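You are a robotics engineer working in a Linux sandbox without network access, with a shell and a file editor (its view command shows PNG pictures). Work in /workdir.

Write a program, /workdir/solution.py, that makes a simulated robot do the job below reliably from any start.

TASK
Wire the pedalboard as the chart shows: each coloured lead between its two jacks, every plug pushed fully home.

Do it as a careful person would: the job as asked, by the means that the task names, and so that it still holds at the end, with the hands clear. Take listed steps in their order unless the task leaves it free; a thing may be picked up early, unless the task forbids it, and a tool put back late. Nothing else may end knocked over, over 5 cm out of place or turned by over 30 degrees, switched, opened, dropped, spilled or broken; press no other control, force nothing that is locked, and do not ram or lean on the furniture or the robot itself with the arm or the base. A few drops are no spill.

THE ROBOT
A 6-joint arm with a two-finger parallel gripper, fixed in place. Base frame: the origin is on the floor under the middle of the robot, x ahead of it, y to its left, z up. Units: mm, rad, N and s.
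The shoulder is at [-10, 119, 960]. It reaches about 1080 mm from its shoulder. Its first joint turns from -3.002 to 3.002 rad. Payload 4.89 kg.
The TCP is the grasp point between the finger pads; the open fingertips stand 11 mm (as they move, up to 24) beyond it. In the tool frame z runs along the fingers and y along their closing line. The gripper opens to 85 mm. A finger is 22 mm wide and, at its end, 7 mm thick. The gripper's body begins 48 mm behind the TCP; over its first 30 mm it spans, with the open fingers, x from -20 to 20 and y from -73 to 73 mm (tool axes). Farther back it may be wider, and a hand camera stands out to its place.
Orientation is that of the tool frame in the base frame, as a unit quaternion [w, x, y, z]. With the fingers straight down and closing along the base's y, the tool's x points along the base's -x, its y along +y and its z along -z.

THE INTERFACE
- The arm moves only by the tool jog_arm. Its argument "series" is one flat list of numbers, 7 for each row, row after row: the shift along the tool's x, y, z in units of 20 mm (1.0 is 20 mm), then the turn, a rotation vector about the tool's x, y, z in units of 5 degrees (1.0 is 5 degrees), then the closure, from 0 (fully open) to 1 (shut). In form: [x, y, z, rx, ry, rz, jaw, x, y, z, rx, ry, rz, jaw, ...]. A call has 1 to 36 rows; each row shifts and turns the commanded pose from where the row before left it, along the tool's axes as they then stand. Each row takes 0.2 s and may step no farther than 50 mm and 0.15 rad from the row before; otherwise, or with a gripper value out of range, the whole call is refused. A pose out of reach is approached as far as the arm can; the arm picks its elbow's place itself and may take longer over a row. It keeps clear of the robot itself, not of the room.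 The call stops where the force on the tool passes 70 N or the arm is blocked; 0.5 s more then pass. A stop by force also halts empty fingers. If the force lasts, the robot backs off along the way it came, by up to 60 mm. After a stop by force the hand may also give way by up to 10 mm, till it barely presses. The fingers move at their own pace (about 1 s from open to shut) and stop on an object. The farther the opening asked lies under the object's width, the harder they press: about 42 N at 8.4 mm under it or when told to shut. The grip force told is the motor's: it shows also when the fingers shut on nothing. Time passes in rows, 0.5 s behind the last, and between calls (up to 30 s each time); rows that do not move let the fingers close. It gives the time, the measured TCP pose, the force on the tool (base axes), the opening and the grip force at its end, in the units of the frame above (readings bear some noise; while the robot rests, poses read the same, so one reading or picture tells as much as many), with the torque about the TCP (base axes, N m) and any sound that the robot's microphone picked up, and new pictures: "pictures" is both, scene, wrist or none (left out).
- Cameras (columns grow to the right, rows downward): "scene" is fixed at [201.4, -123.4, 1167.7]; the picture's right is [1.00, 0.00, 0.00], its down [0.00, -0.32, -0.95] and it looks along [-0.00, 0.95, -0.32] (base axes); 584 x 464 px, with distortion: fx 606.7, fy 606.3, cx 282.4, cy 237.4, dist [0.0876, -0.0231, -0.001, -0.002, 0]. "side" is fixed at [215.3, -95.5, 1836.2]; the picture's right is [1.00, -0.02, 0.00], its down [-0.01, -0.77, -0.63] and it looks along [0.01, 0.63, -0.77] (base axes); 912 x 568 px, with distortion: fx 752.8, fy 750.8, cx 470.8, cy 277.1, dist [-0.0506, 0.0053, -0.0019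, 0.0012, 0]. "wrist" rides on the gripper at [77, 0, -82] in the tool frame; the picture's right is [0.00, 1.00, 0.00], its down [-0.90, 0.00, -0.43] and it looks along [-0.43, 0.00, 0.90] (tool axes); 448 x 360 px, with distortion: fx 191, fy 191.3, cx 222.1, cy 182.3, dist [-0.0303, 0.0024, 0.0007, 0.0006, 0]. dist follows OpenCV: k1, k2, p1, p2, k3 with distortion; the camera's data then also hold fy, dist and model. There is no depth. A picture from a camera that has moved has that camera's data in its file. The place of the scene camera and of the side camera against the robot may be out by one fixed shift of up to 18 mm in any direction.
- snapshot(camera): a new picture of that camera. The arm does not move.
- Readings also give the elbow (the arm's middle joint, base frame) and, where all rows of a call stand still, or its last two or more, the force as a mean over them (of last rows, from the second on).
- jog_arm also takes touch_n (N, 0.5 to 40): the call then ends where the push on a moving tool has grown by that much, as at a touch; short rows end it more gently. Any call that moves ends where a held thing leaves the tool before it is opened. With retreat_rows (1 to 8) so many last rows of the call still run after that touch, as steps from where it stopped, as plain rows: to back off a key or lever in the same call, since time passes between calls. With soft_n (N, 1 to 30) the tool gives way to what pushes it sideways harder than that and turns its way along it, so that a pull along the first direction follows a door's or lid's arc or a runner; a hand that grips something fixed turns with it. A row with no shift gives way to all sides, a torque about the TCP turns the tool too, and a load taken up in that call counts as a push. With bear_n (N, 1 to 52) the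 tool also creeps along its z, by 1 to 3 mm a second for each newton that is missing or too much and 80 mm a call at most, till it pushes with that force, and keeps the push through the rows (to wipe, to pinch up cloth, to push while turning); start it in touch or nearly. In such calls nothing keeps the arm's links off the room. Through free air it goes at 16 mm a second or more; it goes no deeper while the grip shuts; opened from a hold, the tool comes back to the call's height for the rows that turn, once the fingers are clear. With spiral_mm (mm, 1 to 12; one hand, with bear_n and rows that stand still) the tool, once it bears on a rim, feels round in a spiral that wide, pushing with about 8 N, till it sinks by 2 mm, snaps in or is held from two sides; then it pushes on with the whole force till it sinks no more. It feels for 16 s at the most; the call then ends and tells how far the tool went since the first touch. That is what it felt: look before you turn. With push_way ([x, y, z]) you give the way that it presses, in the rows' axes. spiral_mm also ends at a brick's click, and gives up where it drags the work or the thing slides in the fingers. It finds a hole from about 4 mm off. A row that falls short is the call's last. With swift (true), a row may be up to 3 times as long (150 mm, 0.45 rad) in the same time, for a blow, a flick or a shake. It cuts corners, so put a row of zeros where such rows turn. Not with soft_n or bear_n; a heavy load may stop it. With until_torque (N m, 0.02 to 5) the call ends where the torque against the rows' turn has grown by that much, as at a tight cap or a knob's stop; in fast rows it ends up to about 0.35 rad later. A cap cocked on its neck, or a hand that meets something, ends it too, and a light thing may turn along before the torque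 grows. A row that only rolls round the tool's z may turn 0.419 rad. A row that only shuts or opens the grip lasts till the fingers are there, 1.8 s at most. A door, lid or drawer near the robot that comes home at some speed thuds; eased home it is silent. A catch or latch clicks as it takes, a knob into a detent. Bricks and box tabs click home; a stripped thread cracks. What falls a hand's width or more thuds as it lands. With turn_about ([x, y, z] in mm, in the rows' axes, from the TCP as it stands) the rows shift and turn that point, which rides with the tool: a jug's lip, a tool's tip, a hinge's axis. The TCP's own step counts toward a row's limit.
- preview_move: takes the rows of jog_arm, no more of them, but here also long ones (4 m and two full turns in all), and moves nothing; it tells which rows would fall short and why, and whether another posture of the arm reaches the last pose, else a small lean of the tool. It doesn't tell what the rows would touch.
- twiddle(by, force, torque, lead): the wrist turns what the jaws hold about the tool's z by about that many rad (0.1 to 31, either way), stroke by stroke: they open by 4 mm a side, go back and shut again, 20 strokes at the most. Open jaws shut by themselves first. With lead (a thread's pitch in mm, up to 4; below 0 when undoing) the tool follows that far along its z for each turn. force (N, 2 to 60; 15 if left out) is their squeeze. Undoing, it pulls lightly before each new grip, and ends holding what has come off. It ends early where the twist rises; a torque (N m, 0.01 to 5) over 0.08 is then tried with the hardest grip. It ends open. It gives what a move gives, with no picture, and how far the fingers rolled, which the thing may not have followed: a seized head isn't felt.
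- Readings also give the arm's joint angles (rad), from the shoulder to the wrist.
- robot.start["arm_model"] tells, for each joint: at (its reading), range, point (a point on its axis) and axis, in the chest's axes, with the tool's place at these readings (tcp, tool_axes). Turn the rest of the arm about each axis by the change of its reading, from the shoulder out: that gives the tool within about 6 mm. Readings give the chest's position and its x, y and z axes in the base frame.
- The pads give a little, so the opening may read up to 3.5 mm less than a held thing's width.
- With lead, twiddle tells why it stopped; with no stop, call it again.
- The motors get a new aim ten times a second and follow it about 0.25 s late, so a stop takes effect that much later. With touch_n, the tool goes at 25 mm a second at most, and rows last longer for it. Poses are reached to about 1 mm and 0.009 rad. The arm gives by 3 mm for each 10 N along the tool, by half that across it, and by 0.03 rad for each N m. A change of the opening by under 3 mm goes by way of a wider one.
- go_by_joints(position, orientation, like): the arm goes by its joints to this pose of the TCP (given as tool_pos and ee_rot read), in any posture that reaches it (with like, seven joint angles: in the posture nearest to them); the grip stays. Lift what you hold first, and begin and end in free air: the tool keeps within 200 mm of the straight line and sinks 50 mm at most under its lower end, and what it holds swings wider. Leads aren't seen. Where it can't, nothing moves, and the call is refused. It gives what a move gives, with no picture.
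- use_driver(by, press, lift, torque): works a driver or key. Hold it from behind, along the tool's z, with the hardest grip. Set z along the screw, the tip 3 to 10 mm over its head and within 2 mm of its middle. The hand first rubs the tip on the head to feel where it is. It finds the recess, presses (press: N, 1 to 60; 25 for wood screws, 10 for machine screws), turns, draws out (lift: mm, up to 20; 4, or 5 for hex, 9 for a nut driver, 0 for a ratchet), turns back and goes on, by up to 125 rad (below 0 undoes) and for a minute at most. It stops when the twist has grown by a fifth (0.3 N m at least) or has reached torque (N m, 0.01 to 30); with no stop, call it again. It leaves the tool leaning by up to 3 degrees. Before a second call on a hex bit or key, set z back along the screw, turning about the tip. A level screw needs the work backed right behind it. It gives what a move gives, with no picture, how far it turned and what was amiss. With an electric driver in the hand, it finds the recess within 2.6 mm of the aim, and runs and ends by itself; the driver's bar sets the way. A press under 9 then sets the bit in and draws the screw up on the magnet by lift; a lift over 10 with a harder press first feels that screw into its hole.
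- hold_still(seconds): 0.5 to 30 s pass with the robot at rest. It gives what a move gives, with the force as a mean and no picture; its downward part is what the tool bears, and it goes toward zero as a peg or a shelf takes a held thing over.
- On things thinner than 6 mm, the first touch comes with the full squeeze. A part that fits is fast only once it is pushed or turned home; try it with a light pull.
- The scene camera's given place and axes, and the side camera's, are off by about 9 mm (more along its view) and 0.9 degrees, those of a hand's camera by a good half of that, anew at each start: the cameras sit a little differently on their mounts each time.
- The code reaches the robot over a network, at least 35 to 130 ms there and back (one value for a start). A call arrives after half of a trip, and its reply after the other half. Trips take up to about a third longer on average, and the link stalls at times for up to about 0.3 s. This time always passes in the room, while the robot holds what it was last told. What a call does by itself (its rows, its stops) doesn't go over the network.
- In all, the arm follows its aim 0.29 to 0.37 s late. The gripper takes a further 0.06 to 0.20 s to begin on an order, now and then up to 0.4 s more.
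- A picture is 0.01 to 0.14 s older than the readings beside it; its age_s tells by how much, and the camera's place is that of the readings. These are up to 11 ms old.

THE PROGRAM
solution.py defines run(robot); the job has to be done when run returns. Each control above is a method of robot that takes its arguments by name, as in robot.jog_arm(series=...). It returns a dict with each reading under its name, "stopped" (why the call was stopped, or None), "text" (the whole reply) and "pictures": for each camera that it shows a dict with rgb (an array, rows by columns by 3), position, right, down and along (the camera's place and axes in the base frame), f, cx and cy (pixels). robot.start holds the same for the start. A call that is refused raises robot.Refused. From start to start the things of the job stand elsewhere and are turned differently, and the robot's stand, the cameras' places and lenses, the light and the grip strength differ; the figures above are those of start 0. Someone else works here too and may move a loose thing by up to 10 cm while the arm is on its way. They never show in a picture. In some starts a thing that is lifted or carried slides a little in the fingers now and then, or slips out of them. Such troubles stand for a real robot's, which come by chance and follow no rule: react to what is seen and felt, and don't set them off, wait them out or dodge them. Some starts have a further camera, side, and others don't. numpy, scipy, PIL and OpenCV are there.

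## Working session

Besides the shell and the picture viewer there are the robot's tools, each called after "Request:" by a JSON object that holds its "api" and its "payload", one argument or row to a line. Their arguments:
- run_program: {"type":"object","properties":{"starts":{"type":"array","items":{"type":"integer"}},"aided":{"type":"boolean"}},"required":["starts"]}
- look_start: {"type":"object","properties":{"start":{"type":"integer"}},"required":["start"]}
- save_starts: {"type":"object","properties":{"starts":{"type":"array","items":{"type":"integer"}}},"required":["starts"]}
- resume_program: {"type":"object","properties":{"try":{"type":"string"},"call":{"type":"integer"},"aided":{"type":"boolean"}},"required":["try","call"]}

Start 0 reads:
time: 0.0
tool_pos: [404.5, 359.0, 1014.3]
ee_rot: [0.0, 0.0, 1.0, 0.0]
wrist_force: [-0.5, 0.3, 0.3]
torque: [0.01, 0.0, 0.0]
opening: 85.3
grip_force: 0.1
joint angles: [0.534, 0.021, 0.0, 1.883, 1.906, 1.571, 0.532]
elbow: [65.5, 11.2, 1383.7]
chest position: [0.1, -0.1, 960.0]
chest axes: [[1.0, 0.0002, 0.0], [-0.0002, 1.0, 0.0], [0.0, 0.0, 1.0]]
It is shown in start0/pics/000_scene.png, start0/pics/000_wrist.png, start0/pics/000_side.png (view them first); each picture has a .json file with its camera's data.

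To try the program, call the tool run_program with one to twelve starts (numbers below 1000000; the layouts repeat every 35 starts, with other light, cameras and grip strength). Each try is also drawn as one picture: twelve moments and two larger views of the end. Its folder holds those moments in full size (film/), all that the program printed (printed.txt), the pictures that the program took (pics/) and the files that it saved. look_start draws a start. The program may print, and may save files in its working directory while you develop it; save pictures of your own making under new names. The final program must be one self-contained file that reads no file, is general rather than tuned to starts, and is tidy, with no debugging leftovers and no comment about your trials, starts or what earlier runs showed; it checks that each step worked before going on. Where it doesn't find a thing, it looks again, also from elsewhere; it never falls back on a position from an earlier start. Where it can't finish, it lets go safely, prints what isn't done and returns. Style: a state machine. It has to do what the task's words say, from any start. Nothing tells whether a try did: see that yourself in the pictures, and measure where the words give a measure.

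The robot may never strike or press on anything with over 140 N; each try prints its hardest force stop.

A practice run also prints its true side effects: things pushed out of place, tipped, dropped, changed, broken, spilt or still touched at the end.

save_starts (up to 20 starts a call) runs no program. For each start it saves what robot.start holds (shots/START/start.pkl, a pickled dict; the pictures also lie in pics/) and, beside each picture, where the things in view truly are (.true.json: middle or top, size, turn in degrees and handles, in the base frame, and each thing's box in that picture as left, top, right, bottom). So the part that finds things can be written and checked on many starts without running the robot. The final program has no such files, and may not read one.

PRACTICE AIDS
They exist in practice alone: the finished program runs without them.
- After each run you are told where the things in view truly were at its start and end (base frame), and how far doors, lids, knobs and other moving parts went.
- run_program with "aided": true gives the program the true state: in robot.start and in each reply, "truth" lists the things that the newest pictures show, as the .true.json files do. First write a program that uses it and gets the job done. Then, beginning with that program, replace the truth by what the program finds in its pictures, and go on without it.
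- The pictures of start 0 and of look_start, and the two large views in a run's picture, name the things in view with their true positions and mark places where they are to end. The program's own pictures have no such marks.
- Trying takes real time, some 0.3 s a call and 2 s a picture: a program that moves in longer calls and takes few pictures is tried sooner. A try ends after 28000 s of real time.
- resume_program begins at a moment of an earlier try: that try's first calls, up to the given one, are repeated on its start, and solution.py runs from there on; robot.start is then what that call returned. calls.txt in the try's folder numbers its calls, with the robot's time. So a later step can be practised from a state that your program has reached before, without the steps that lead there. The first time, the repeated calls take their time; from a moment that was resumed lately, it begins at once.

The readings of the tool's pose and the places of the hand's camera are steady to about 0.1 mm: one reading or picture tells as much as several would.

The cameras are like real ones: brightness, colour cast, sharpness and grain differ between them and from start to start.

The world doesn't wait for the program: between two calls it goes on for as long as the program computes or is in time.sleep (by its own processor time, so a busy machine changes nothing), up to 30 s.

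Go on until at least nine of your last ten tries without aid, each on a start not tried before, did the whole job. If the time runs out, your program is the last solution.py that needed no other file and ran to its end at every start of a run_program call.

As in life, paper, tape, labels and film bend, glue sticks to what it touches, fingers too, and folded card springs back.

```bash
cd /workdir; ls -laR . | head -50; cat start0/pics/*.json; nproc; free -g; python3 -V
```

```text
.:
total 16
drwxr-xr-x  4 agent agent 4096 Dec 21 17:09 .
drwxr-xr-x 22 root  root  4096 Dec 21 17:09 ..
drwxr-xr-x  2 agent agent 4096 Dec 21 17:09 pics
drwxr-xr-x  3 agent agent 4096 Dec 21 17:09 start0

./pics:
total 8
drwxr-xr-x 2 agent agent 4096 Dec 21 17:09 .
drwxr-xr-x 4 agent agent 4096 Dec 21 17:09 ..

./start0:
total 12
drwxr-xr-x 3 agent agent 4096 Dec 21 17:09 .
drwxr-xr-x 4 agent agent 4096 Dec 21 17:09 ..
drwxr-xr-x 2 agent agent 4096 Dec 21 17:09 pics

./start0/pics:
total 1140
drwxr-xr-x 2 agent agent   4096 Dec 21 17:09 .
drwxr-xr-x 3 agent agent   4096 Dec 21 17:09 ..
-rw-r--r-- 1 agent agent    268 Jan  1  1970 000_scene.json
-rw-r--r-- 1 agent agent 332290 Jan  1  1970 000_scene.png
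-rw-r--r-- 1 agent agent    275 Jan  1  1970 000_side.json
-rw-r--r-- 1 agent agent 593948 Jan  1  1970 000_side.png
-rw-r--r-- 1 agent agent    266 Jan  1  1970 000_wrist.json
-rw-r--r-- 1 agent agent 210253 Jan  1  1970 000_wrist.png
{"position": [201.4, -123.4, 1167.7], "right": [1.0, 0.0001, 0.0], "down": [0.0, -0.3175, -0.9483], "along": [-0.0001, 0.9483, -0.3175], "f": 606.7, "cx": 282.4, "cy": 237.4, "fy": 606.3, "dist": [0.0876, -0.0231, -0.001, -0.002, 0], "model": "radial", "age_s": 0.025}{"position": [215.3, -95.5, 1836.2], "right": [0.9998, -0.0185, 0.0], "down": [-0.0143, -0.7745, -0.6325], "along": [0.0117, 0.6324, -0.7746], "f": 752.8, "cx": 470.8, "cy": 277.1, "fy": 750.8, "dist": [-0.0506, 0.0053, -0.0019, 0.0012, 0], "model": "radial", "age_s": 0.023}{"position": [327.7, 358.3, 1095.5], "right": [-0.001, 1.0, 0.0018], "down": [0.9029, 0.0001, 0.43], "along": [0.43, 0.0022, -0.9029], "f": 191.0, "cx": 222.1, "cy": 182.3, "fy": 191.3, "dist": [-0.0303, 0.0024, 0.0007, 0.0006, 0], "model": "radial", "age_s": 0.034}2
               total        used        free      shared  buff/cache   available
Mem:               3           0           3           0           0           3
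Swap:              0           0           0
Python 3.13.15
```

View /workdir/start0/pics/000_scene.png

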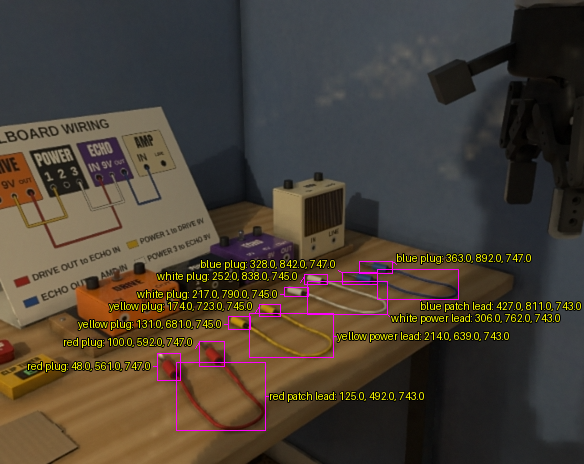

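View /workdir/start0/pics/000_wrist.png

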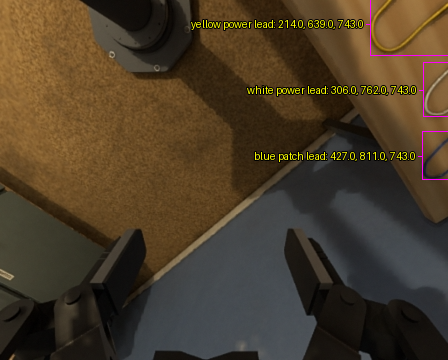

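View /workdir/start0/pics/000_side.png

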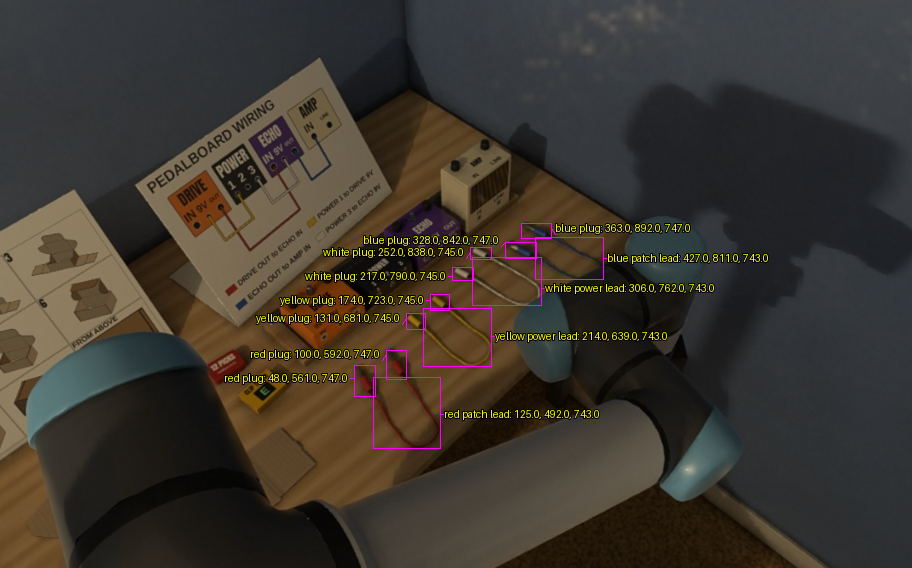

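Request:
{"api": "save_starts", "payload": {
  "starts": [0,1,2,3,4,5,6,7,8,9,10,11,12,13,14,15,16,17,18,19]
}}

```text
shots/0: start.pkl, pics/000_scene.true.json, pics/000_wrist.true.json, pics/000_side.true.json
shots/1: start.pkl, pics/000_scene.true.json, pics/000_wrist.true.json, pics/000_side.true.json
shots/2: start.pkl, pics/000_scene.true.json, pics/000_wrist.true.json, pics/000_side.true.json
shots/3: start.pkl, pics/000_scene.true.json, pics/000_wrist.true.json, pics/000_side.true.json
shots/4: start.pkl, pics/000_scene.true.json, pics/000_wrist.true.json, pics/000_side.true.json
shots/5: start.pkl, pics/000_scene.true.json, pics/000_wrist.true.json, pics/000_side.true.json
shots/6: start.pkl, pics/000_scene.true.json, pics/000_wrist.true.json, pics/000_side.true.json
shots/7: start.pkl, pics/000_scene.true.json, pics/000_wrist.true.json, pics/000_side.true.json
shots/8: start.pkl, pics/000_scene.true.json, pics/000_wrist.true.json, pics/000_side.true.json
shots/9: start.pkl, pics/000_scene.true.json, pics/000_wrist.true.json, pics/000_side.true.json
shots/10: start.pkl, pics/000_scene.true.json, pics/000_wrist.true.json, pics/000_side.true.json
shots/11: start.pkl, pics/000_scene.true.json, pics/000_wrist.true.json, pics/000_side.true.json
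shots/12: start.pkl, pics/000_scene.true.json, pics/000_wrist.true.json, pics/000_side.true.json
shots/13: start.pkl, pics/000_scene.true.json, pics/000_wrist.true.json, pics/000_side.true.json
shots/14: start.pkl, pics/000_scene.true.json, pics/000_wrist.true.json, pics/000_side.true.json
shots/15: start.pkl, pics/000_scene.true.json, pics/000_wrist.true.json, pics/000_side.true.json
shots/16: start.pkl, pics/000_scene.true.json, pics/000_wrist.true.json, pics/000_side.true.json
shots/17: start.pkl, pics/000_scene.true.json, pics/000_wrist.true.json, pics/000_side.true.json
shots/18: start.pkl, pics/000_scene.true.json, pics/000_wrist.true.json, pics/000_side.true.json
shots/19: start.pkl, pics/000_scene.true.json, pics/000_wrist.true.json, pics/000_side.true.json
```

```bash
cd /workdir; ls -R shots/0; cat shots/0/pics/*.true.json; python3 -c "
import pickle
s=pickle.load(open('shots/0/start.pkl','rb'))
for k,v in s.items():
    if k!='pictures': print(k,':',v)
print({k:list(v.keys()) for k,v in s['pictures'].items()})
"; pip list 2>/dev/null
```

```text
shots/0:
pics
start.pkl

shots/0/pics:
000_scene.json
000_scene.png
000_scene.true.json
000_side.json
000_side.png
000_side.true.json
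000_wrist.json
000_wrist.png
000_wrist.true.json
{"time_s": 0.0, "things": [{"name": "red patch lead", "centre": [125.0, 492.0, 743.0], "corners": [[171.0, 464.0, 742.0], [116.0, 565.0, 747.0], [64.0, 534.0, 747.0], [133.0, 440.0, 742.0]], "top_z": 748.0, "box": [176, 362, 265, 430]}, {"name": "red plug", "centre": [48.0, 561.0, 747.0], "size": [14.0, 14.0, 66.0], "yaw": 31.0, "tilt": 90, "foot_top_z": [740.0, 754.0], "box": [157, 353, 180, 380]}, {"name": "red plug", "centre": [100.0, 592.0, 747.0], "size": [14.0, 14.0, 66.0], "yaw": 31.0, "tilt": 90, "foot_top_z": [740.0, 754.0], "box": [199, 341, 224, 366]}, {"name": "blue patch lead", "centre": [427.0, 811.0, 743.0], "corners": [[455.0, 767.0, 742.0], [480.0, 804.0, 742.0], [388.0, 874.0, 747.0], [354.0, 825.0, 747.0]], "top_z": 748.0, "box": [377, 269, 458, 299]}, {"name": "blue plug", "centre": [328.0, 842.0, 747.0], "size": [14.0, 14.0, 66.0], "yaw": 55.0, "tilt": 90, "foot_top_z": [740.0, 754.0], "box": [342, 272, 377, 284]}, {"name": "blue plug", "centre": [363.0, 892.0, 747.0], "size": [14.0, 14.0, 66.0], "yaw": 55.0, "tilt": 90, "foot_top_z": [740.0, 754.0], "box": [359, 261, 392, 273]}, {"name": "yellow power lead", "centre": [214.0, 639.0, 743.0], "corners": [[229.0, 589.0, 742.0], [262.0, 627.0, 742.0], [189.0, 708.0, 745.0], [145.0, 666.0, 745.0]], "top_z": 746.0, "box": [249, 313, 333, 357]}, {"name": "yellow plug", "centre": [131.0, 681.0, 745.0], "size": [11.0, 11.0, 46.0], "yaw": 44.0, "tilt": 90, "foot_top_z": [740.0, 751.0], "box": [228, 316, 250, 329]}, {"name": "yellow plug", "centre": [174.0, 723.0, 745.0], "size": [11.0, 11.0, 46.0], "yaw": 44.0, "tilt": 90, "foot_top_z": [740.0, 751.0], "box": [259, 304, 280, 316]}, {"name": "white power lead", "centre": [306.0, 762.0, 743.0], "corners": [[335.0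, 717.0, 742.0], [357.0, 750.0, 742.0], [269.0, 826.0, 745.0], [234.0, 777.0, 745.0]], "top_z": 746.0, "box": [307, 281, 387, 314]}, {"name": "white plug", "centre": [217.0, 790.0, 745.0], "size": [11.0, 11.0, 46.0], "yaw": 54.0, "tilt": 90, "foot_top_z": [740.0, 751.0], "box": [284, 287, 308, 296]}, {"name": "white plug", "centre": [252.0, 838.0, 745.0], "size": [11.0, 11.0, 46.0], "yaw": 54.0, "tilt": 90, "foot_top_z": [740.0, 751.0], "box": [304, 274, 327, 284]}]}{"time_s": 0.0, "things": [{"name": "red patch lead", "centre": [125.0, 492.0, 743.0], "corners": [[171.0, 464.0, 742.0], [116.0, 565.0, 747.0], [64.0, 534.0, 747.0], [133.0, 440.0, 742.0]], "top_z": 748.0, "box": [373, 377, 440, 448]}, {"name": "red plug", "centre": [48.0, 561.0, 747.0], "size": [14.0, 14.0, 66.0], "yaw": 31.0, "tilt": 90, "foot_top_z": [740.0, 754.0], "box": [354, 365, 375, 396]}, {"name": "red plug", "centre": [100.0, 592.0, 747.0], "size": [14.0, 14.0, 66.0], "yaw": 31.0, "tilt": 90, "foot_top_z": [740.0, 754.0], "box": [386, 350, 406, 379]}, {"name": "blue patch lead", "centre": [427.0, 811.0, 743.0], "corners": [[455.0, 767.0, 742.0], [480.0, 804.0, 742.0], [388.0, 874.0, 747.0], [354.0, 825.0, 747.0]], "top_z": 748.0, "box": [535, 237, 603, 279]}, {"name": "blue plug", "centre": [328.0, 842.0, 747.0], "size": [14.0, 14.0, 66.0], "yaw": 55.0, "tilt": 90, "foot_top_z": [740.0, 754.0], "box": [505, 242, 536, 258]}, {"name": "blue plug", "centre": [363.0, 892.0, 747.0], "size": [14.0, 14.0, 66.0], "yaw": 55.0, "tilt": 90, "foot_top_z": [740.0, 754.0], "box": [521, 223, 551, 238]}, {"name": "yellow power lead", "centre": [214.0, 639.0, 743.0], "corners": [[229.0, 589.0, 742.0], [262.0, 627.0, 742.0], [189.0, 708.0, 745.0], [145.0, 666.0, 745.0]], "top_z": 746.0, "box": [423, 308, 491, 366]},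 {"name": "yellow plug", "centre": [131.0, 681.0, 745.0], "size": [11.0, 11.0, 46.0], "yaw": 44.0, "tilt": 90, "foot_top_z": [740.0, 751.0], "box": [406, 313, 425, 329]}, {"name": "yellow plug", "centre": [174.0, 723.0, 745.0], "size": [11.0, 11.0, 46.0], "yaw": 44.0, "tilt": 90, "foot_top_z": [740.0, 751.0], "box": [430, 294, 449, 310]}, {"name": "white power lead", "centre": [306.0, 762.0, 743.0], "corners": [[335.0, 717.0, 742.0], [357.0, 750.0, 742.0], [269.0, 826.0, 745.0], [234.0, 777.0, 745.0]], "top_z": 746.0, "box": [472, 257, 541, 305]}, {"name": "white plug", "centre": [217.0, 790.0, 745.0], "size": [11.0, 11.0, 46.0], "yaw": 54.0, "tilt": 90, "foot_top_z": [740.0, 751.0], "box": [452, 267, 473, 280]}, {"name": "white plug", "centre": [252.0, 838.0, 745.0], "size": [11.0, 11.0, 46.0], "yaw": 54.0, "tilt": 90, "foot_top_z": [740.0, 751.0], "box": [470, 247, 491, 259]}]}{"time_s": 0.0, "things": [{"name": "red patch lead", "centre": [125.0, 492.0, 743.0], "corners": [[171.0, 464.0, 742.0], [116.0, 565.0, 747.0], [64.0, 534.0, 747.0], [133.0, 440.0, 742.0]], "top_z": 748.0}, {"name": "red plug", "centre": [48.0, 561.0, 747.0], "size": [14.0, 14.0, 66.0], "yaw": 31.0, "tilt": 90, "foot_top_z": [740.0, 754.0]}, {"name": "red plug", "centre": [100.0, 592.0, 747.0], "size": [14.0, 14.0, 66.0], "yaw": 31.0, "tilt": 90, "foot_top_z": [740.0, 754.0]}, {"name": "blue patch lead", "centre": [427.0, 811.0, 743.0], "corners": [[455.0, 767.0, 742.0], [480.0, 804.0, 742.0], [388.0, 874.0, 747.0], [354.0, 825.0, 747.0]], "top_z": 748.0, "box": [422, 131, 457, 179]}, {"name": "blue plug", "centre": [328.0, 842.0, 747.0], "size": [14.0, 14.0, 66.0], "yaw": 55.0, "tilt": 90, "foot_top_z": [740.0, 754.0]}, {"name": "blue plug", "centre": [363.0, 892.0, 747.0], "size": [14.0, 14.0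, 66.0], "yaw": 55.0, "tilt": 90, "foot_top_z": [740.0, 754.0]}, {"name": "yellow power lead", "centre": [214.0, 639.0, 743.0], "corners": [[229.0, 589.0, 742.0], [262.0, 627.0, 742.0], [189.0, 708.0, 745.0], [145.0, 666.0, 745.0]], "top_z": 746.0, "box": [370, -5, 455, 55]}, {"name": "yellow plug", "centre": [131.0, 681.0, 745.0], "size": [11.0, 11.0, 46.0], "yaw": 44.0, "tilt": 90, "foot_top_z": [740.0, 751.0]}, {"name": "yellow plug", "centre": [174.0, 723.0, 745.0], "size": [11.0, 11.0, 46.0], "yaw": 44.0, "tilt": 90, "foot_top_z": [740.0, 751.0]}, {"name": "white power lead", "centre": [306.0, 762.0, 743.0], "corners": [[335.0, 717.0, 742.0], [357.0, 750.0, 742.0], [269.0, 826.0, 745.0], [234.0, 777.0, 745.0]], "top_z": 746.0, "box": [423, 62, 457, 116]}, {"name": "white plug", "centre": [217.0, 790.0, 745.0], "size": [11.0, 11.0, 46.0], "yaw": 54.0, "tilt": 90, "foot_top_z": [740.0, 751.0]}, {"name": "white plug", "centre": [252.0, 838.0, 745.0], "size": [11.0, 11.0, 46.0], "yaw": 54.0, "tilt": 90, "foot_top_z": [740.0, 751.0]}]}stopped : None
text : time: 0.0
tool_pos: [404.5, 359.0, 1014.3]
ee_rot: [0.0, 0.0, 1.0, 0.0]
wrist_force: [-0.5, 0.3, 0.3]
torque: [0.01, 0.0, 0.0]
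opening: 85.3
grip_force: 0.1
joint angles: [0.534, 0.021, 0.0, 1.883, 1.906, 1.571, 0.532]
elbow: [65.5, 11.2, 1383.7]
chest position: [0.1, -0.1, 960.0]
chest axes: [[1.0, 0.0002, 0.0], [-0.0002, 1.0, 0.0], [0.0, 0.0, 1.0]]
time : 0.0
tool_pos : [404.5, 359.0, 1014.3]
ee_rot : [0.0, 0.0, 1.0, 0.0]
wrist_force : [-0.5, 0.3, 0.3]
torque : [0.01, 0.0, 0.0]
opening : 85.3
grip_force : 0.1
joint angles : [0.534, 0.021, 0.0, 1.883, 1.906, 1.571, 0.532]
elbow : [65.5, 11.2, 1383.7]
chest position : [0.1, -0.1, 960.0]
chest axes : [[1.0, 0.0002, 0.0], [-0.0002, 1.0, 0.0], [0.0, 0.0, 1.0]]
arm_model : {'at': [0.53337, 0.02112, 0.0, 1.88391, 1.9052, 1.5708, 0.53267], 'range': [[-2.96706, 2.96706], [-1.65806, 1.95477], [0.0, 0.0], [0.03491, 2.86234], [-1.15192, 4.76475], [-2.96706, 2.96706], [-3.05433, 3.05433]], 'point': [[60.0, 0.0, 0.0], [-10.2, 118.8, 0.0], [-10.2, 118.8, 0.0], [64.2, 10.6, 424.9], [383.0, 198.9, 296.3], [318.5, 308.2, 296.3], [404.6, 359.1, 196.3]], 'axis': [[0.0, 0.0, 1.0], [-0.5084, 0.8611, 0.0], [0.0, 0.0, 0.0], [-0.5084, 0.8611, 0.0], [0.5084, -0.8611, 0.0], [-0.8611, -0.5084, -0.0001], [0.0001, 0.0, -1.0]], 'slides': [False, False, False, False, False, False, False], 'tcp': [404.6, 359.1, 54.3], 'tool_axes': [[-1.0, -0.0006, -0.0001], [-0.0006, 1.0, 0.0], [0.0001, 0.0, -1.0]]}
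{'scene': ['position', 'right', 'down', 'along', 'f', 'cx', 'cy', 'fy', 'dist', 'model', 'age_s', 'rgb'], 'wrist': ['position', 'right', 'down', 'along', 'f', 'cx', 'cy', 'fy', 'dist', 'model', 'age_s', 'rgb'], 'side': ['position', 'right', 'down', 'along', 'f', 'cx', 'cy', 'fy', 'dist', 'model', 'age_s', 'rgb']}
```

Request:
{"api": "save_starts", "payload": {
  "starts": [20,21,22,23,24,25,26,27,28,29,30,31,32,33,34]
}}

```text
shots/20: start.pkl, pics/000_scene.true.json, pics/000_wrist.true.json, pics/000_side.true.json
shots/21: start.pkl, pics/000_scene.true.json, pics/000_wrist.true.json, pics/000_side.true.json
shots/22: start.pkl, pics/000_scene.true.json, pics/000_wrist.true.json, pics/000_side.true.json
shots/23: start.pkl, pics/000_scene.true.json, pics/000_wrist.true.json, pics/000_side.true.json
shots/24: start.pkl, pics/000_scene.true.json, pics/000_wrist.true.json, pics/000_side.true.json
shots/25: start.pkl, pics/000_scene.true.json, pics/000_wrist.true.json, pics/000_side.true.json
shots/26: start.pkl, pics/000_scene.true.json, pics/000_wrist.true.json, pics/000_side.true.json
shots/27: start.pkl, pics/000_scene.true.json, pics/000_wrist.true.json, pics/000_side.true.json
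shots/28: start.pkl, pics/000_scene.true.json, pics/000_wrist.true.json, pics/000_side.true.json
shots/29: start.pkl, pics/000_scene.true.json, pics/000_wrist.true.json, pics/000_side.true.json
shots/30: start.pkl, pics/000_scene.true.json, pics/000_wrist.true.json, pics/000_side.true.json
shots/31: start.pkl, pics/000_scene.true.json, pics/000_wrist.true.json, pics/000_side.true.json
shots/32: start.pkl, pics/000_scene.true.json, pics/000_wrist.true.json, pics/000_side.true.json
shots/33: start.pkl, pics/000_scene.true.json, pics/000_wrist.true.json, pics/000_side.true.json
shots/34: start.pkl, pics/000_scene.true.json, pics/000_wrist.true.json, pics/000_side.true.json
```

```bash
cd /workdir; mkdir -p v; python3 -c "
import cv2,numpy as np,scipy
print(cv2.__version__,np.__version__,scipy.__version__)
import pickle
for g in range(3):
  ims=[]
  for s in range(g*6,g*6+6):
    st=pickle.load(open(f'shots/{s}/start.pkl','rb'))
    im=st['pictures']['scene']['rgb'][:,:,::-1].copy()
    print(s,im.shape,st['tool_pos'],st['ee_rot'],list(st['pictures']),st['pictures']['wrist']['rgb'].shape,st['pictures']['wrist']['f'],st['chest position'])
    im=cv2.resize(im,(640,480))
    cv2.putText(im,str(s),(5,25),0,1,(0,255,255),2)
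    ims.append(im)
  cv2.imwrite(f'v/m{g}.png',np.vstack([np.hstack(ims[:3]),np.hstack(ims[3:])]))
"
```

```text
4.12.0 2.3.5 1.16.1
0 (464, 584, 3) [404.5, 359.0, 1014.3] [0.0, 0.0, 1.0, 0.0] ['scene', 'wrist', 'side'] (360, 448, 3) 191.0 [0.1, -0.1, 960.0]
1 (464, 584, 3) [526.5, 192.1, 1114.9] [0.0, 0.0, 1.0, 0.0] ['scene', 'wrist', 'side'] (360, 448, 3) 191.0 [-0.0, 0.1, 960.0]
2 (464, 584, 3) [460.7, 245.9, 1100.8] [0.001, 0.0, 1.0, 0.0] ['scene', 'wrist', 'side'] (360, 448, 3) 191.0 [-0.0, 0.1, 960.0]
3 (464, 584, 3) [557.3, -60.8, 1121.8] [0.0, 0.0, 1.0, 0.0] ['scene', 'wrist', 'side'] (360, 448, 3) 191.0 [-0.1, -0.0, 960.1]
4 (464, 584, 3) [-97.1, 483.4, 1032.5] [0.0, 0.0, 1.0, 0.0] ['scene', 'wrist', 'side'] (360, 448, 3) 191.0 [0.1, 0.0, 959.7]
5 (464, 584, 3) [120.7, 459.4, 1068.8] [0.0, 0.0, 1.0, 0.0] ['scene', 'wrist', 'side'] (360, 448, 3) 191.0 [0.0, -0.1, 959.9]
6 (464, 584, 3) [192.9, 475.4, 1075.1] [0.0, 0.0, 1.0, 0.0] ['scene', 'wrist', 'side'] (360, 448, 3) 191.0 [-0.0, 0.1, 960.2]
7 (464, 584, 3) [432.8, 201.5, 1074.3] [0.001, 0.0, 1.0, 0.0] ['scene', 'wrist', 'side'] (360, 448, 3) 191.0 [-0.1, -0.1, 960.0]
8 (464, 584, 3) [548.4, 115.3, 1114.3] [0.0, 0.0, 1.0, 0.0] ['scene', 'wrist', 'side'] (360, 448, 3) 191.0 [0.0, 0.0, 960.1]
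9 (464, 584, 3) [442.7, 304.0, 1022.8] [-0.001, 0.0, 1.0, 0.0] ['scene', 'wrist', 'side'] (360, 448, 3) 191.0 [-0.1, -0.0, 960.0]
10 (464, 584, 3) [524.0, 253.6, 1047.2] [0.0, 0.0, 1.0, 0.0] ['scene', 'wrist', 'side'] (360, 448, 3) 191.0 [0.2, 0.2, 960.0]
11 (464, 584, 3) [513.1, 309.2, 1051.2] [0.0, 0.0, 1.0, 0.0] ['scene', 'wrist', 'side'] (360, 448, 3) 191.0 [-0.1, -0.1, 960.0]
12 (464, 584, 3) [437.4, 455.2, 1064.4] [0.0, 0.0, 1.0, 0.0] ['scene', 'wrist', 'side'] (360, 448, 3) 191.0 [-0.0, -0.0, 959.9]
13 (464, 584, 3) [224.8, 494.2, 1115.3] [0.0, 0.0, 1.0, 0.0] ['scene', 'wrist', 'side'] (360, 448, 3) 191.0 [-0.0, 0.0, 960.1]
14 (464, 584, 3) [-269.6, 544.6, 1022.7] [0.001, 0.0, 1.0, 0.0] ['scene', 'wrist', 'side'] (360, 448, 3) 191.0 [-0.1, -0.2, 960.0]
15 (464, 584, 3) [566.9, 106.7, 1019.8] [0.0, 0.001, 1.0, 0.0] ['scene', 'wrist', 'side'] (360, 448, 3) 191.0 [0.1, 0.2, 960.1]
16 (464, 584, 3) [239.2, 518.6, 1104.1] [0.0, 0.0, 1.0, 0.0] ['scene', 'wrist', 'side'] (360, 448, 3) 191.0 [-0.1, 0.1, 959.9]
17 (464, 584, 3) [-190.6, 489.3, 1057.0] [0.0, 0.0, 1.0, 0.0] ['scene', 'wrist', 'side'] (360, 448, 3) 191.0 [0.1, -0.2, 960.0]
```

View /workdir/v/m0.png

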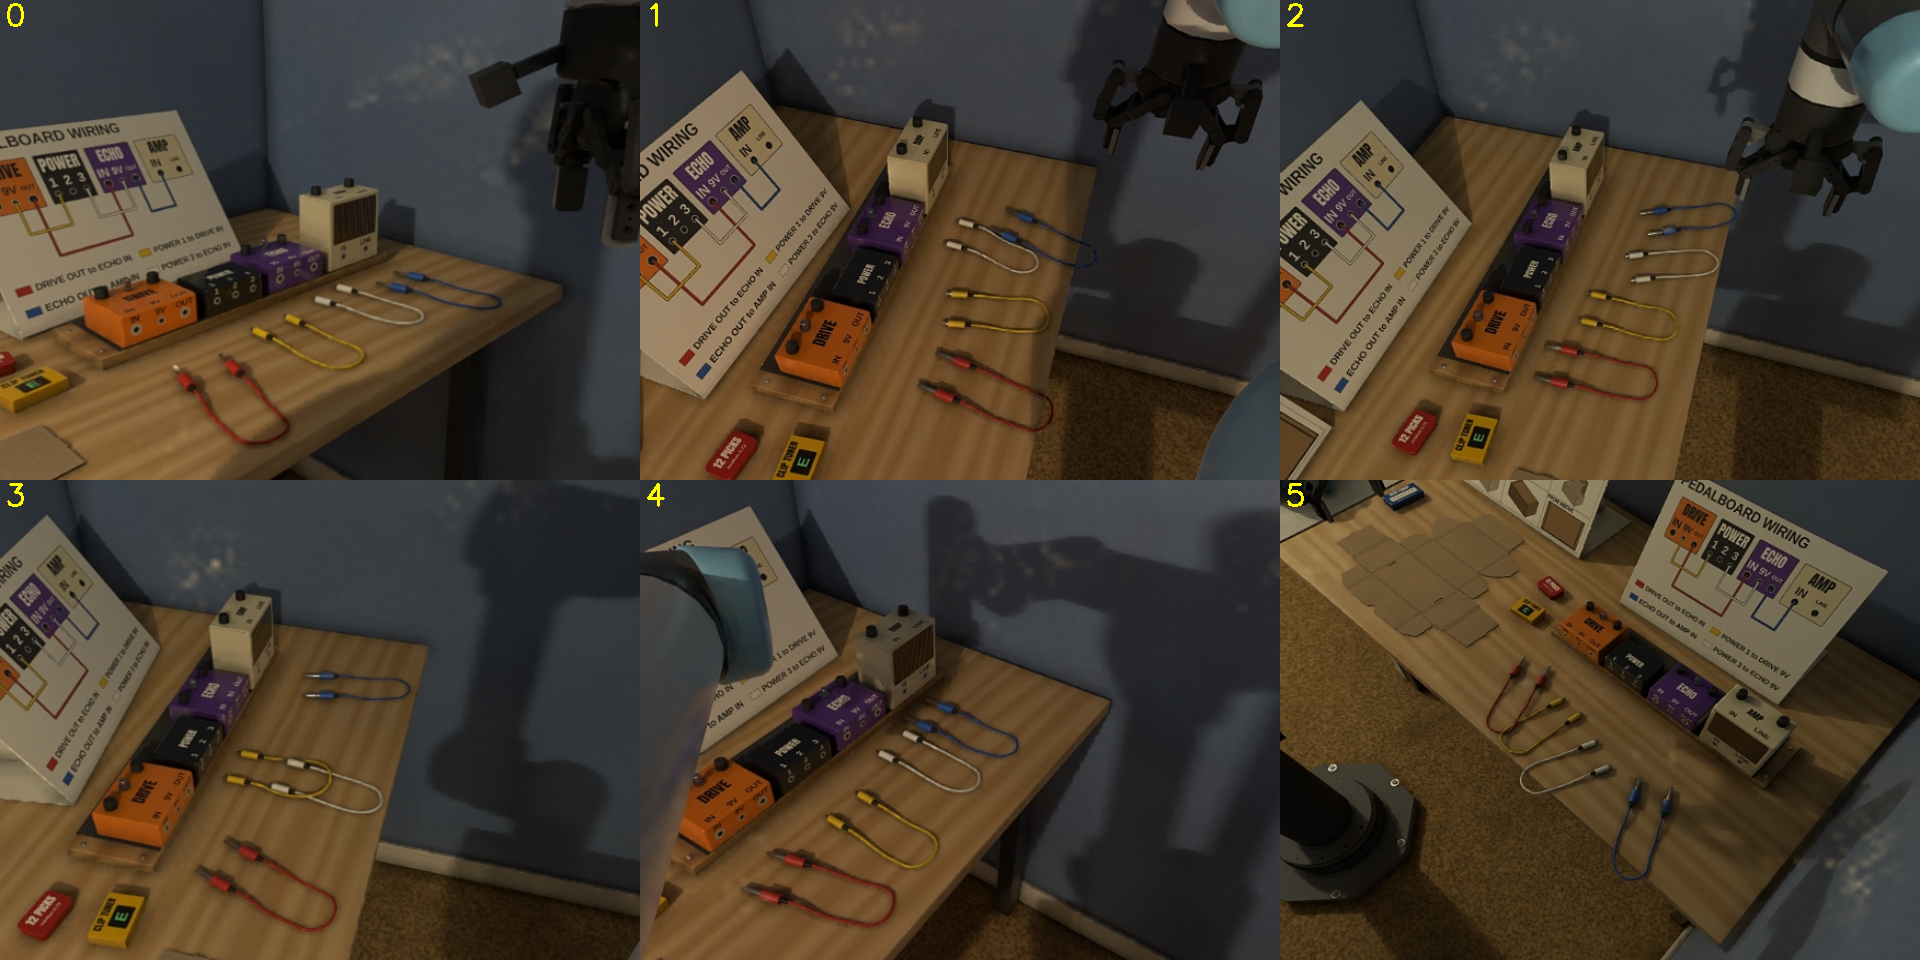

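View /workdir/v/m1.png

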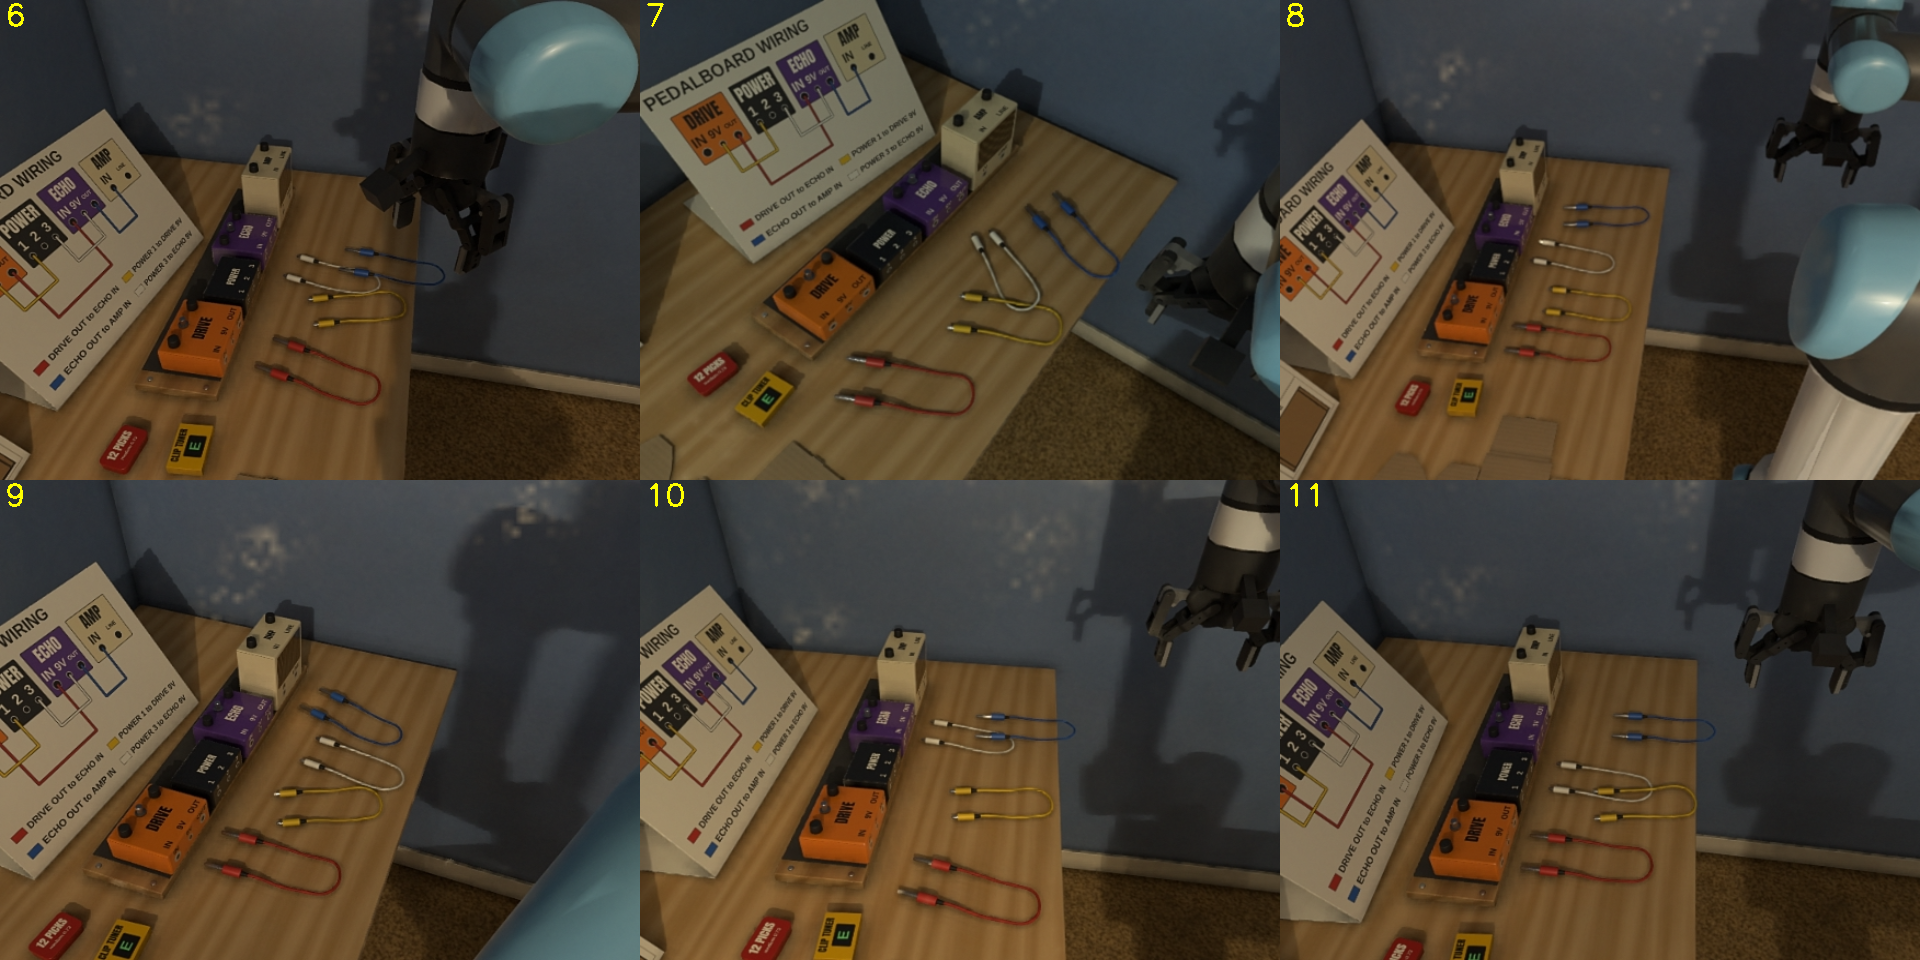

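```bash
cd /workdir; python3 -c "
import pickle,json,numpy as np,glob
for s in range(35):
    st=pickle.load(open(f'shots/{s}/start.pkl','rb'))
    t=json.load(open(f'shots/{s}/pics/000_scene.true.json'))['things']
    P=[x for x in t if 'plug' in x['name']]
    c=np.mean([x['centre'] for x in P],0)
    sc=st['pictures']['scene']
    print(s,list(st['pictures'])[2:],c.round(),' '.join(x['name'][0]+str(int(x['yaw'])) for x in P[::2]),len(P),len(t), sc['position'],sc['along'],sc['rgb'].shape[:2],round(sc['f']))
"
```

```text
0 ['side'] [202. 740. 746.] r31 b55 y44 w54 8 12 [ 201.4 -123.4 1167.7] [-1.000e-04  9.483e-01 -3.175e-01] (464, 584) 607
1 ['side'] [565. 392. 746.] r-7 b-15 y12 w-4 8 12 [ -12.7  243.4 1535.4] [ 0.6202  0.1901 -0.7611] (464, 584) 541
2 ['side'] [534. 453. 746.] r4 b29 y2 w26 8 12 [ -68.7  320.9 1557.4] [ 0.6367  0.1886 -0.7477] (464, 584) 517
3 ['side'] [615. 518. 746.] r-18 b13 y-1 w-7 8 12 [ -94.7  279.4 1502.4] [ 0.722   0.2001 -0.6623] (464, 584) 624
4 ['side'] [144. 761. 746.] r60 b46 y43 w44 8 16 [ 146.    36.7 1482.9] [ 0.1352  0.7387 -0.6604] (464, 584) 624
5 ['side'] [558. 520. 746.] r20 b24 y-13 w-23 8 16 [ 850.1  210.4 1626.7] [-0.3386  0.3497 -0.8735] (464, 584) 454
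6 ['side'] [223. 720. 746.] r32 b42 y64 w32 8 16 [-162.4  189.6 1460.3] [ 0.4282  0.6165 -0.6608] (464, 584) 503
7 ['side'] [530. 503. 746.] r26 b-22 y29 w-33 8 12 [ 101.4  237.8 1560.2] [ 0.4523  0.3347 -0.8267] (464, 584) 543
8 ['side'] [622. 536. 746.] r1 b12 y1 w-4 8 12 [-290.   310.1 1739.9] [ 0.719   0.1333 -0.6821] (464, 584) 624
9 ['side'] [164. 767. 746.] r48 b28 y71 w40 8 12 [-121.5  114.8 1543.6] [ 0.2929  0.6534 -0.6981] (464, 584) 586
10 ['side'] [576. 558. 746.] r-10 b6 y11 w-7 8 12 [-118.4  462.9 1389.4] [ 0.7799  0.1007 -0.6177] (464, 584) 506
11 ['side'] [571. 562. 746.] r0 b4 y14 w-2 8 12 [ -42.8  458.5 1470. ] [ 0.7242  0.1069 -0.6812] (464, 584) 525
12 ['side'] [157. 746. 746.] r56 b48 y56 w78 8 12 [ 145.7  -76.1 1201.3] [ 0.0956  0.9336 -0.3452] (464, 584) 584
13 ['side'] [515. 494. 746.] r14 b-13 y20 w6 8 16 [ -30.3  176.3 1497.4] [ 0.5621  0.3659 -0.7418] (464, 584) 624
14 ['side'] [177. 762. 746.] r26 b32 y44 w22 8 16 [ 679.   642.4 1573.7] [-0.5959  0.0458 -0.8018] (464, 584) 439
15 ['side'] [628. 502. 746.] r15 b16 y-34 w-15 8 12 [  93.5 -191.6 1090.9] [ 0.6317  0.7472 -0.2066] (464, 584) 561
16 ['side'] [227. 736. 746.] r81 b13 y24 w18 8 12 [ -62.6  227.4 1490.8] [ 0.3382  0.5832 -0.7386] (464, 584) 535
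17 ['side'] [203. 711. 746.] r70 b76 y28 w28 8 16 [ 128.2 -149.9 1218.1] [ 0.023   0.9342 -0.3559] (464, 584) 460
18 ['side'] [105. 697. 746.] r58 b25 y40 w54 8 16 [-248.    82.3 1390.3] [ 0.3993  0.6979 -0.5945] (464, 584) 516
19 ['side'] [638. 511. 746.] r-23 b25 y-24 w17 8 12 [ 180.6 -167.2 1134.6] [ 0.6382  0.7149 -0.2856] (464, 584) 624
20 ['side'] [602. 481. 746.] r-7 b26 y19 w-3 8 16 [  75.7 -112.3 1169.1] [ 0.6688  0.6351 -0.3864] (464, 584) 544
21 ['side'] [600. 519. 746.] r-26 b6 y1 w-7 8 12 [-127.1  229.4 1446.9] [ 0.6612  0.412  -0.6269] (464, 584) 620
22 ['side'] [186. 675. 746.] r51 b75 y37 w67 8 12 [-216.4  -24.2 1433.1] [ 0.2738  0.7662 -0.5813] (464, 584) 624
23 ['side'] [199. 759. 746.] r42 b26 y52 w41 8 12 [ 225.5 -155.6 1218.1] [-0.0271  0.9433 -0.3309] (464, 584) 569
24 ['side'] [637. 520. 746.] r-18 b4 y4 w25 8 12 [  21.   -41.8 1115.3] [ 0.7399  0.6221 -0.256 ] (464, 584) 532
25 ['side'] [110. 710. 746.] r18 b55 y41 w33 8 12 [-198.3  282.1 1541. ] [ 0.3799  0.4606 -0.8022] (464, 584) 513
26 ['side'] [568. 472. 746.] r7 b10 y24 w22 8 16 [-181.7  336.7 1478.7] [ 0.7573  0.0951 -0.6461] (464, 584) 624
27 ['side'] [106. 776. 746.] r41 b68 y40 w45 8 12 [ 249.4   28.6 1251.7] [-0.0812  0.8718 -0.4831] (464, 584) 510
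28 ['side'] [534. 519. 746.] r-18 b18 y-7 w4 8 16 [-173.6  455.  1321. ] [ 0.8352  0.0935 -0.5419] (464, 584) 507
29 ['side'] [172. 743. 746.] r68 b45 y37 w49 8 13 [ 236.2  -14.3 1220.8] [ 0.0121  0.919  -0.3941] (464, 584) 589
30 ['side'] [238. 739. 746.] r7 b64 y56 w38 8 12 [ 154.3  -12.4 1234.4] [ 0.1534  0.8906 -0.4281] (464, 584) 559
31 ['side'] [123. 635. 746.] r30 b67 y17 w72 8 12 [-139.3  127.7 1516.2] [ 0.3098  0.5743 -0.7578] (464, 584) 545
32 ['side'] [198. 772. 746.] r44 b20 y46 w61 8 12 [ 169.5   87.1 1558.3] [ 0.0171  0.7028 -0.7112] (464, 584) 590
33 ['side'] [605. 576. 746.] r3 b-23 y-6 w-4 8 16 [-160.   729.5 1519. ] [ 0.7313 -0.2054 -0.6504] (464, 584) 624
34 ['side'] [608. 553. 746.] r0 b-15 y21 w40 8 12 [ -42.6  460.  1450. ] [ 0.7306  0.0142 -0.6827] (464, 584) 463
```

```bash
cd /workdir; python3 -c "
import pickle,json,numpy as np,glob,cv2
for s in [4,5,29]:
    t=json.load(open(f'shots/{s}/pics/000_scene.true.json'))['things']
    for x in t:
        if 'plug' not in x['name'] and 'lead' not in x['name']: print(s,x)
for g in range(2):
  ims=[]
  for s in range(12+g*12,24+g*12):
    s=s%35
    st=pickle.load(open(f'shots/{s}/start.pkl','rb'))
    im=st['pictures']['scene']['rgb'][:,:,::-1].copy()
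    im=cv2.resize(im,(500,400))
    cv2.putText(im,str(s),(5,25),0,1,(0,255,255),2)
    ims.append(im)
  cv2.imwrite(f'v/m{g}.png',np.vstack([np.hstack(ims[:4]),np.hstack(ims[4:8]),np.hstack(ims[8:])]))
"
```

```text
4 {'name': 'brown mailer right inner wall', 'centre': [-109.0, 458.0, 741.0], 'handles': [[-91.0, 476.0, 741.0]], 'moves': 'turns', 'axis': [0.71, -0.71, 0.0], 'pivot': [-133.0, 434.0, 741.0], 'now': -0.0, 'shut_open': [90.0, 0.0], 'box': [-1, 462, 40, 480]}
4 {'name': 'brown mailer right wall top', 'centre': [-135.0, 432.0, 741.0], 'moves': 'turns', 'axis': [0.71, -0.71, 0.0], 'pivot': [-138.0, 429.0, 741.0], 'now': -0.0, 'shut_open': [90.0, 0.0]}
4 {'name': 'tuner box', 'centre': [-153.0, 577.0, 748.0], 'size': [64.0, 46.0, 17.0], 'yaw': 50.0, 'tilt': 0, 'foot_top_z': [740.0, 757.0], 'box': [13, 402, 27, 426]}
4 {'name': 'brown mailer right outer wall', 'centre': [-162.0, 405.0, 741.0], 'moves': 'turns', 'axis': [0.71, -0.71, 0.0], 'pivot': [-186.0, 381.0, 741.0], 'now': -0.0, 'shut_open': [90.0, 0.0]}
5 {'name': 'brown mailer right front ear', 'centre': [108.0, 467.0, 741.0], 'handles': [[124.0, 471.0, 741.0]], 'moves': 'turns', 'axis': [0.0, -1.0, 0.0], 'pivot': [85.0, 465.0, 741.0], 'now': -0.0, 'shut_open': [90.0, 0.0], 'box': [106, 129, 139, 152]}
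5 {'name': 'brown mailer right outer wall', 'centre': [123.0, 551.0, 741.0], 'moves': 'turns', 'axis': [0.0, -1.0, 0.0], 'pivot': [88.0, 551.0, 741.0], 'now': -0.0, 'shut_open': [90.0, 0.0], 'box': [129, 106, 182, 147]}
5 {'name': 'brown mailer right wall top', 'centre': [160.0, 551.0, 741.0], 'moves': 'turns', 'axis': [0.0, -1.0, 0.0], 'pivot': [156.0, 551.0, 741.0], 'now': -0.0, 'shut_open': [90.0, 0.0], 'box': [149, 122, 182, 147]}
5 {'name': 'brown mailer right inner wall', 'centre': [196.0, 551.0, 741.0], 'handles': [[222.0, 551.0, 741.0]], 'moves': 'turns', 'axis': [0.0, -1.0, 0.0], 'pivot': [163.0, 551.0, 741.0], 'now': -0.0, 'shut_open': [90.0, 0.0], 'box': [151, 124, 200, 162]}
29 {'name': 'brown mailer right inner wall', 'centre': [-109.0, 458.0, 741.0], 'handles': [[-91.0, 476.0, 741.0]], 'moves': 'turns', 'axis': [0.71, -0.71, 0.0], 'pivot': [-133.0, 434.0, 741.0], 'now': -0.0, 'shut_open': [90.0, 0.0], 'box': [-26, 449, 1, 481]}
```

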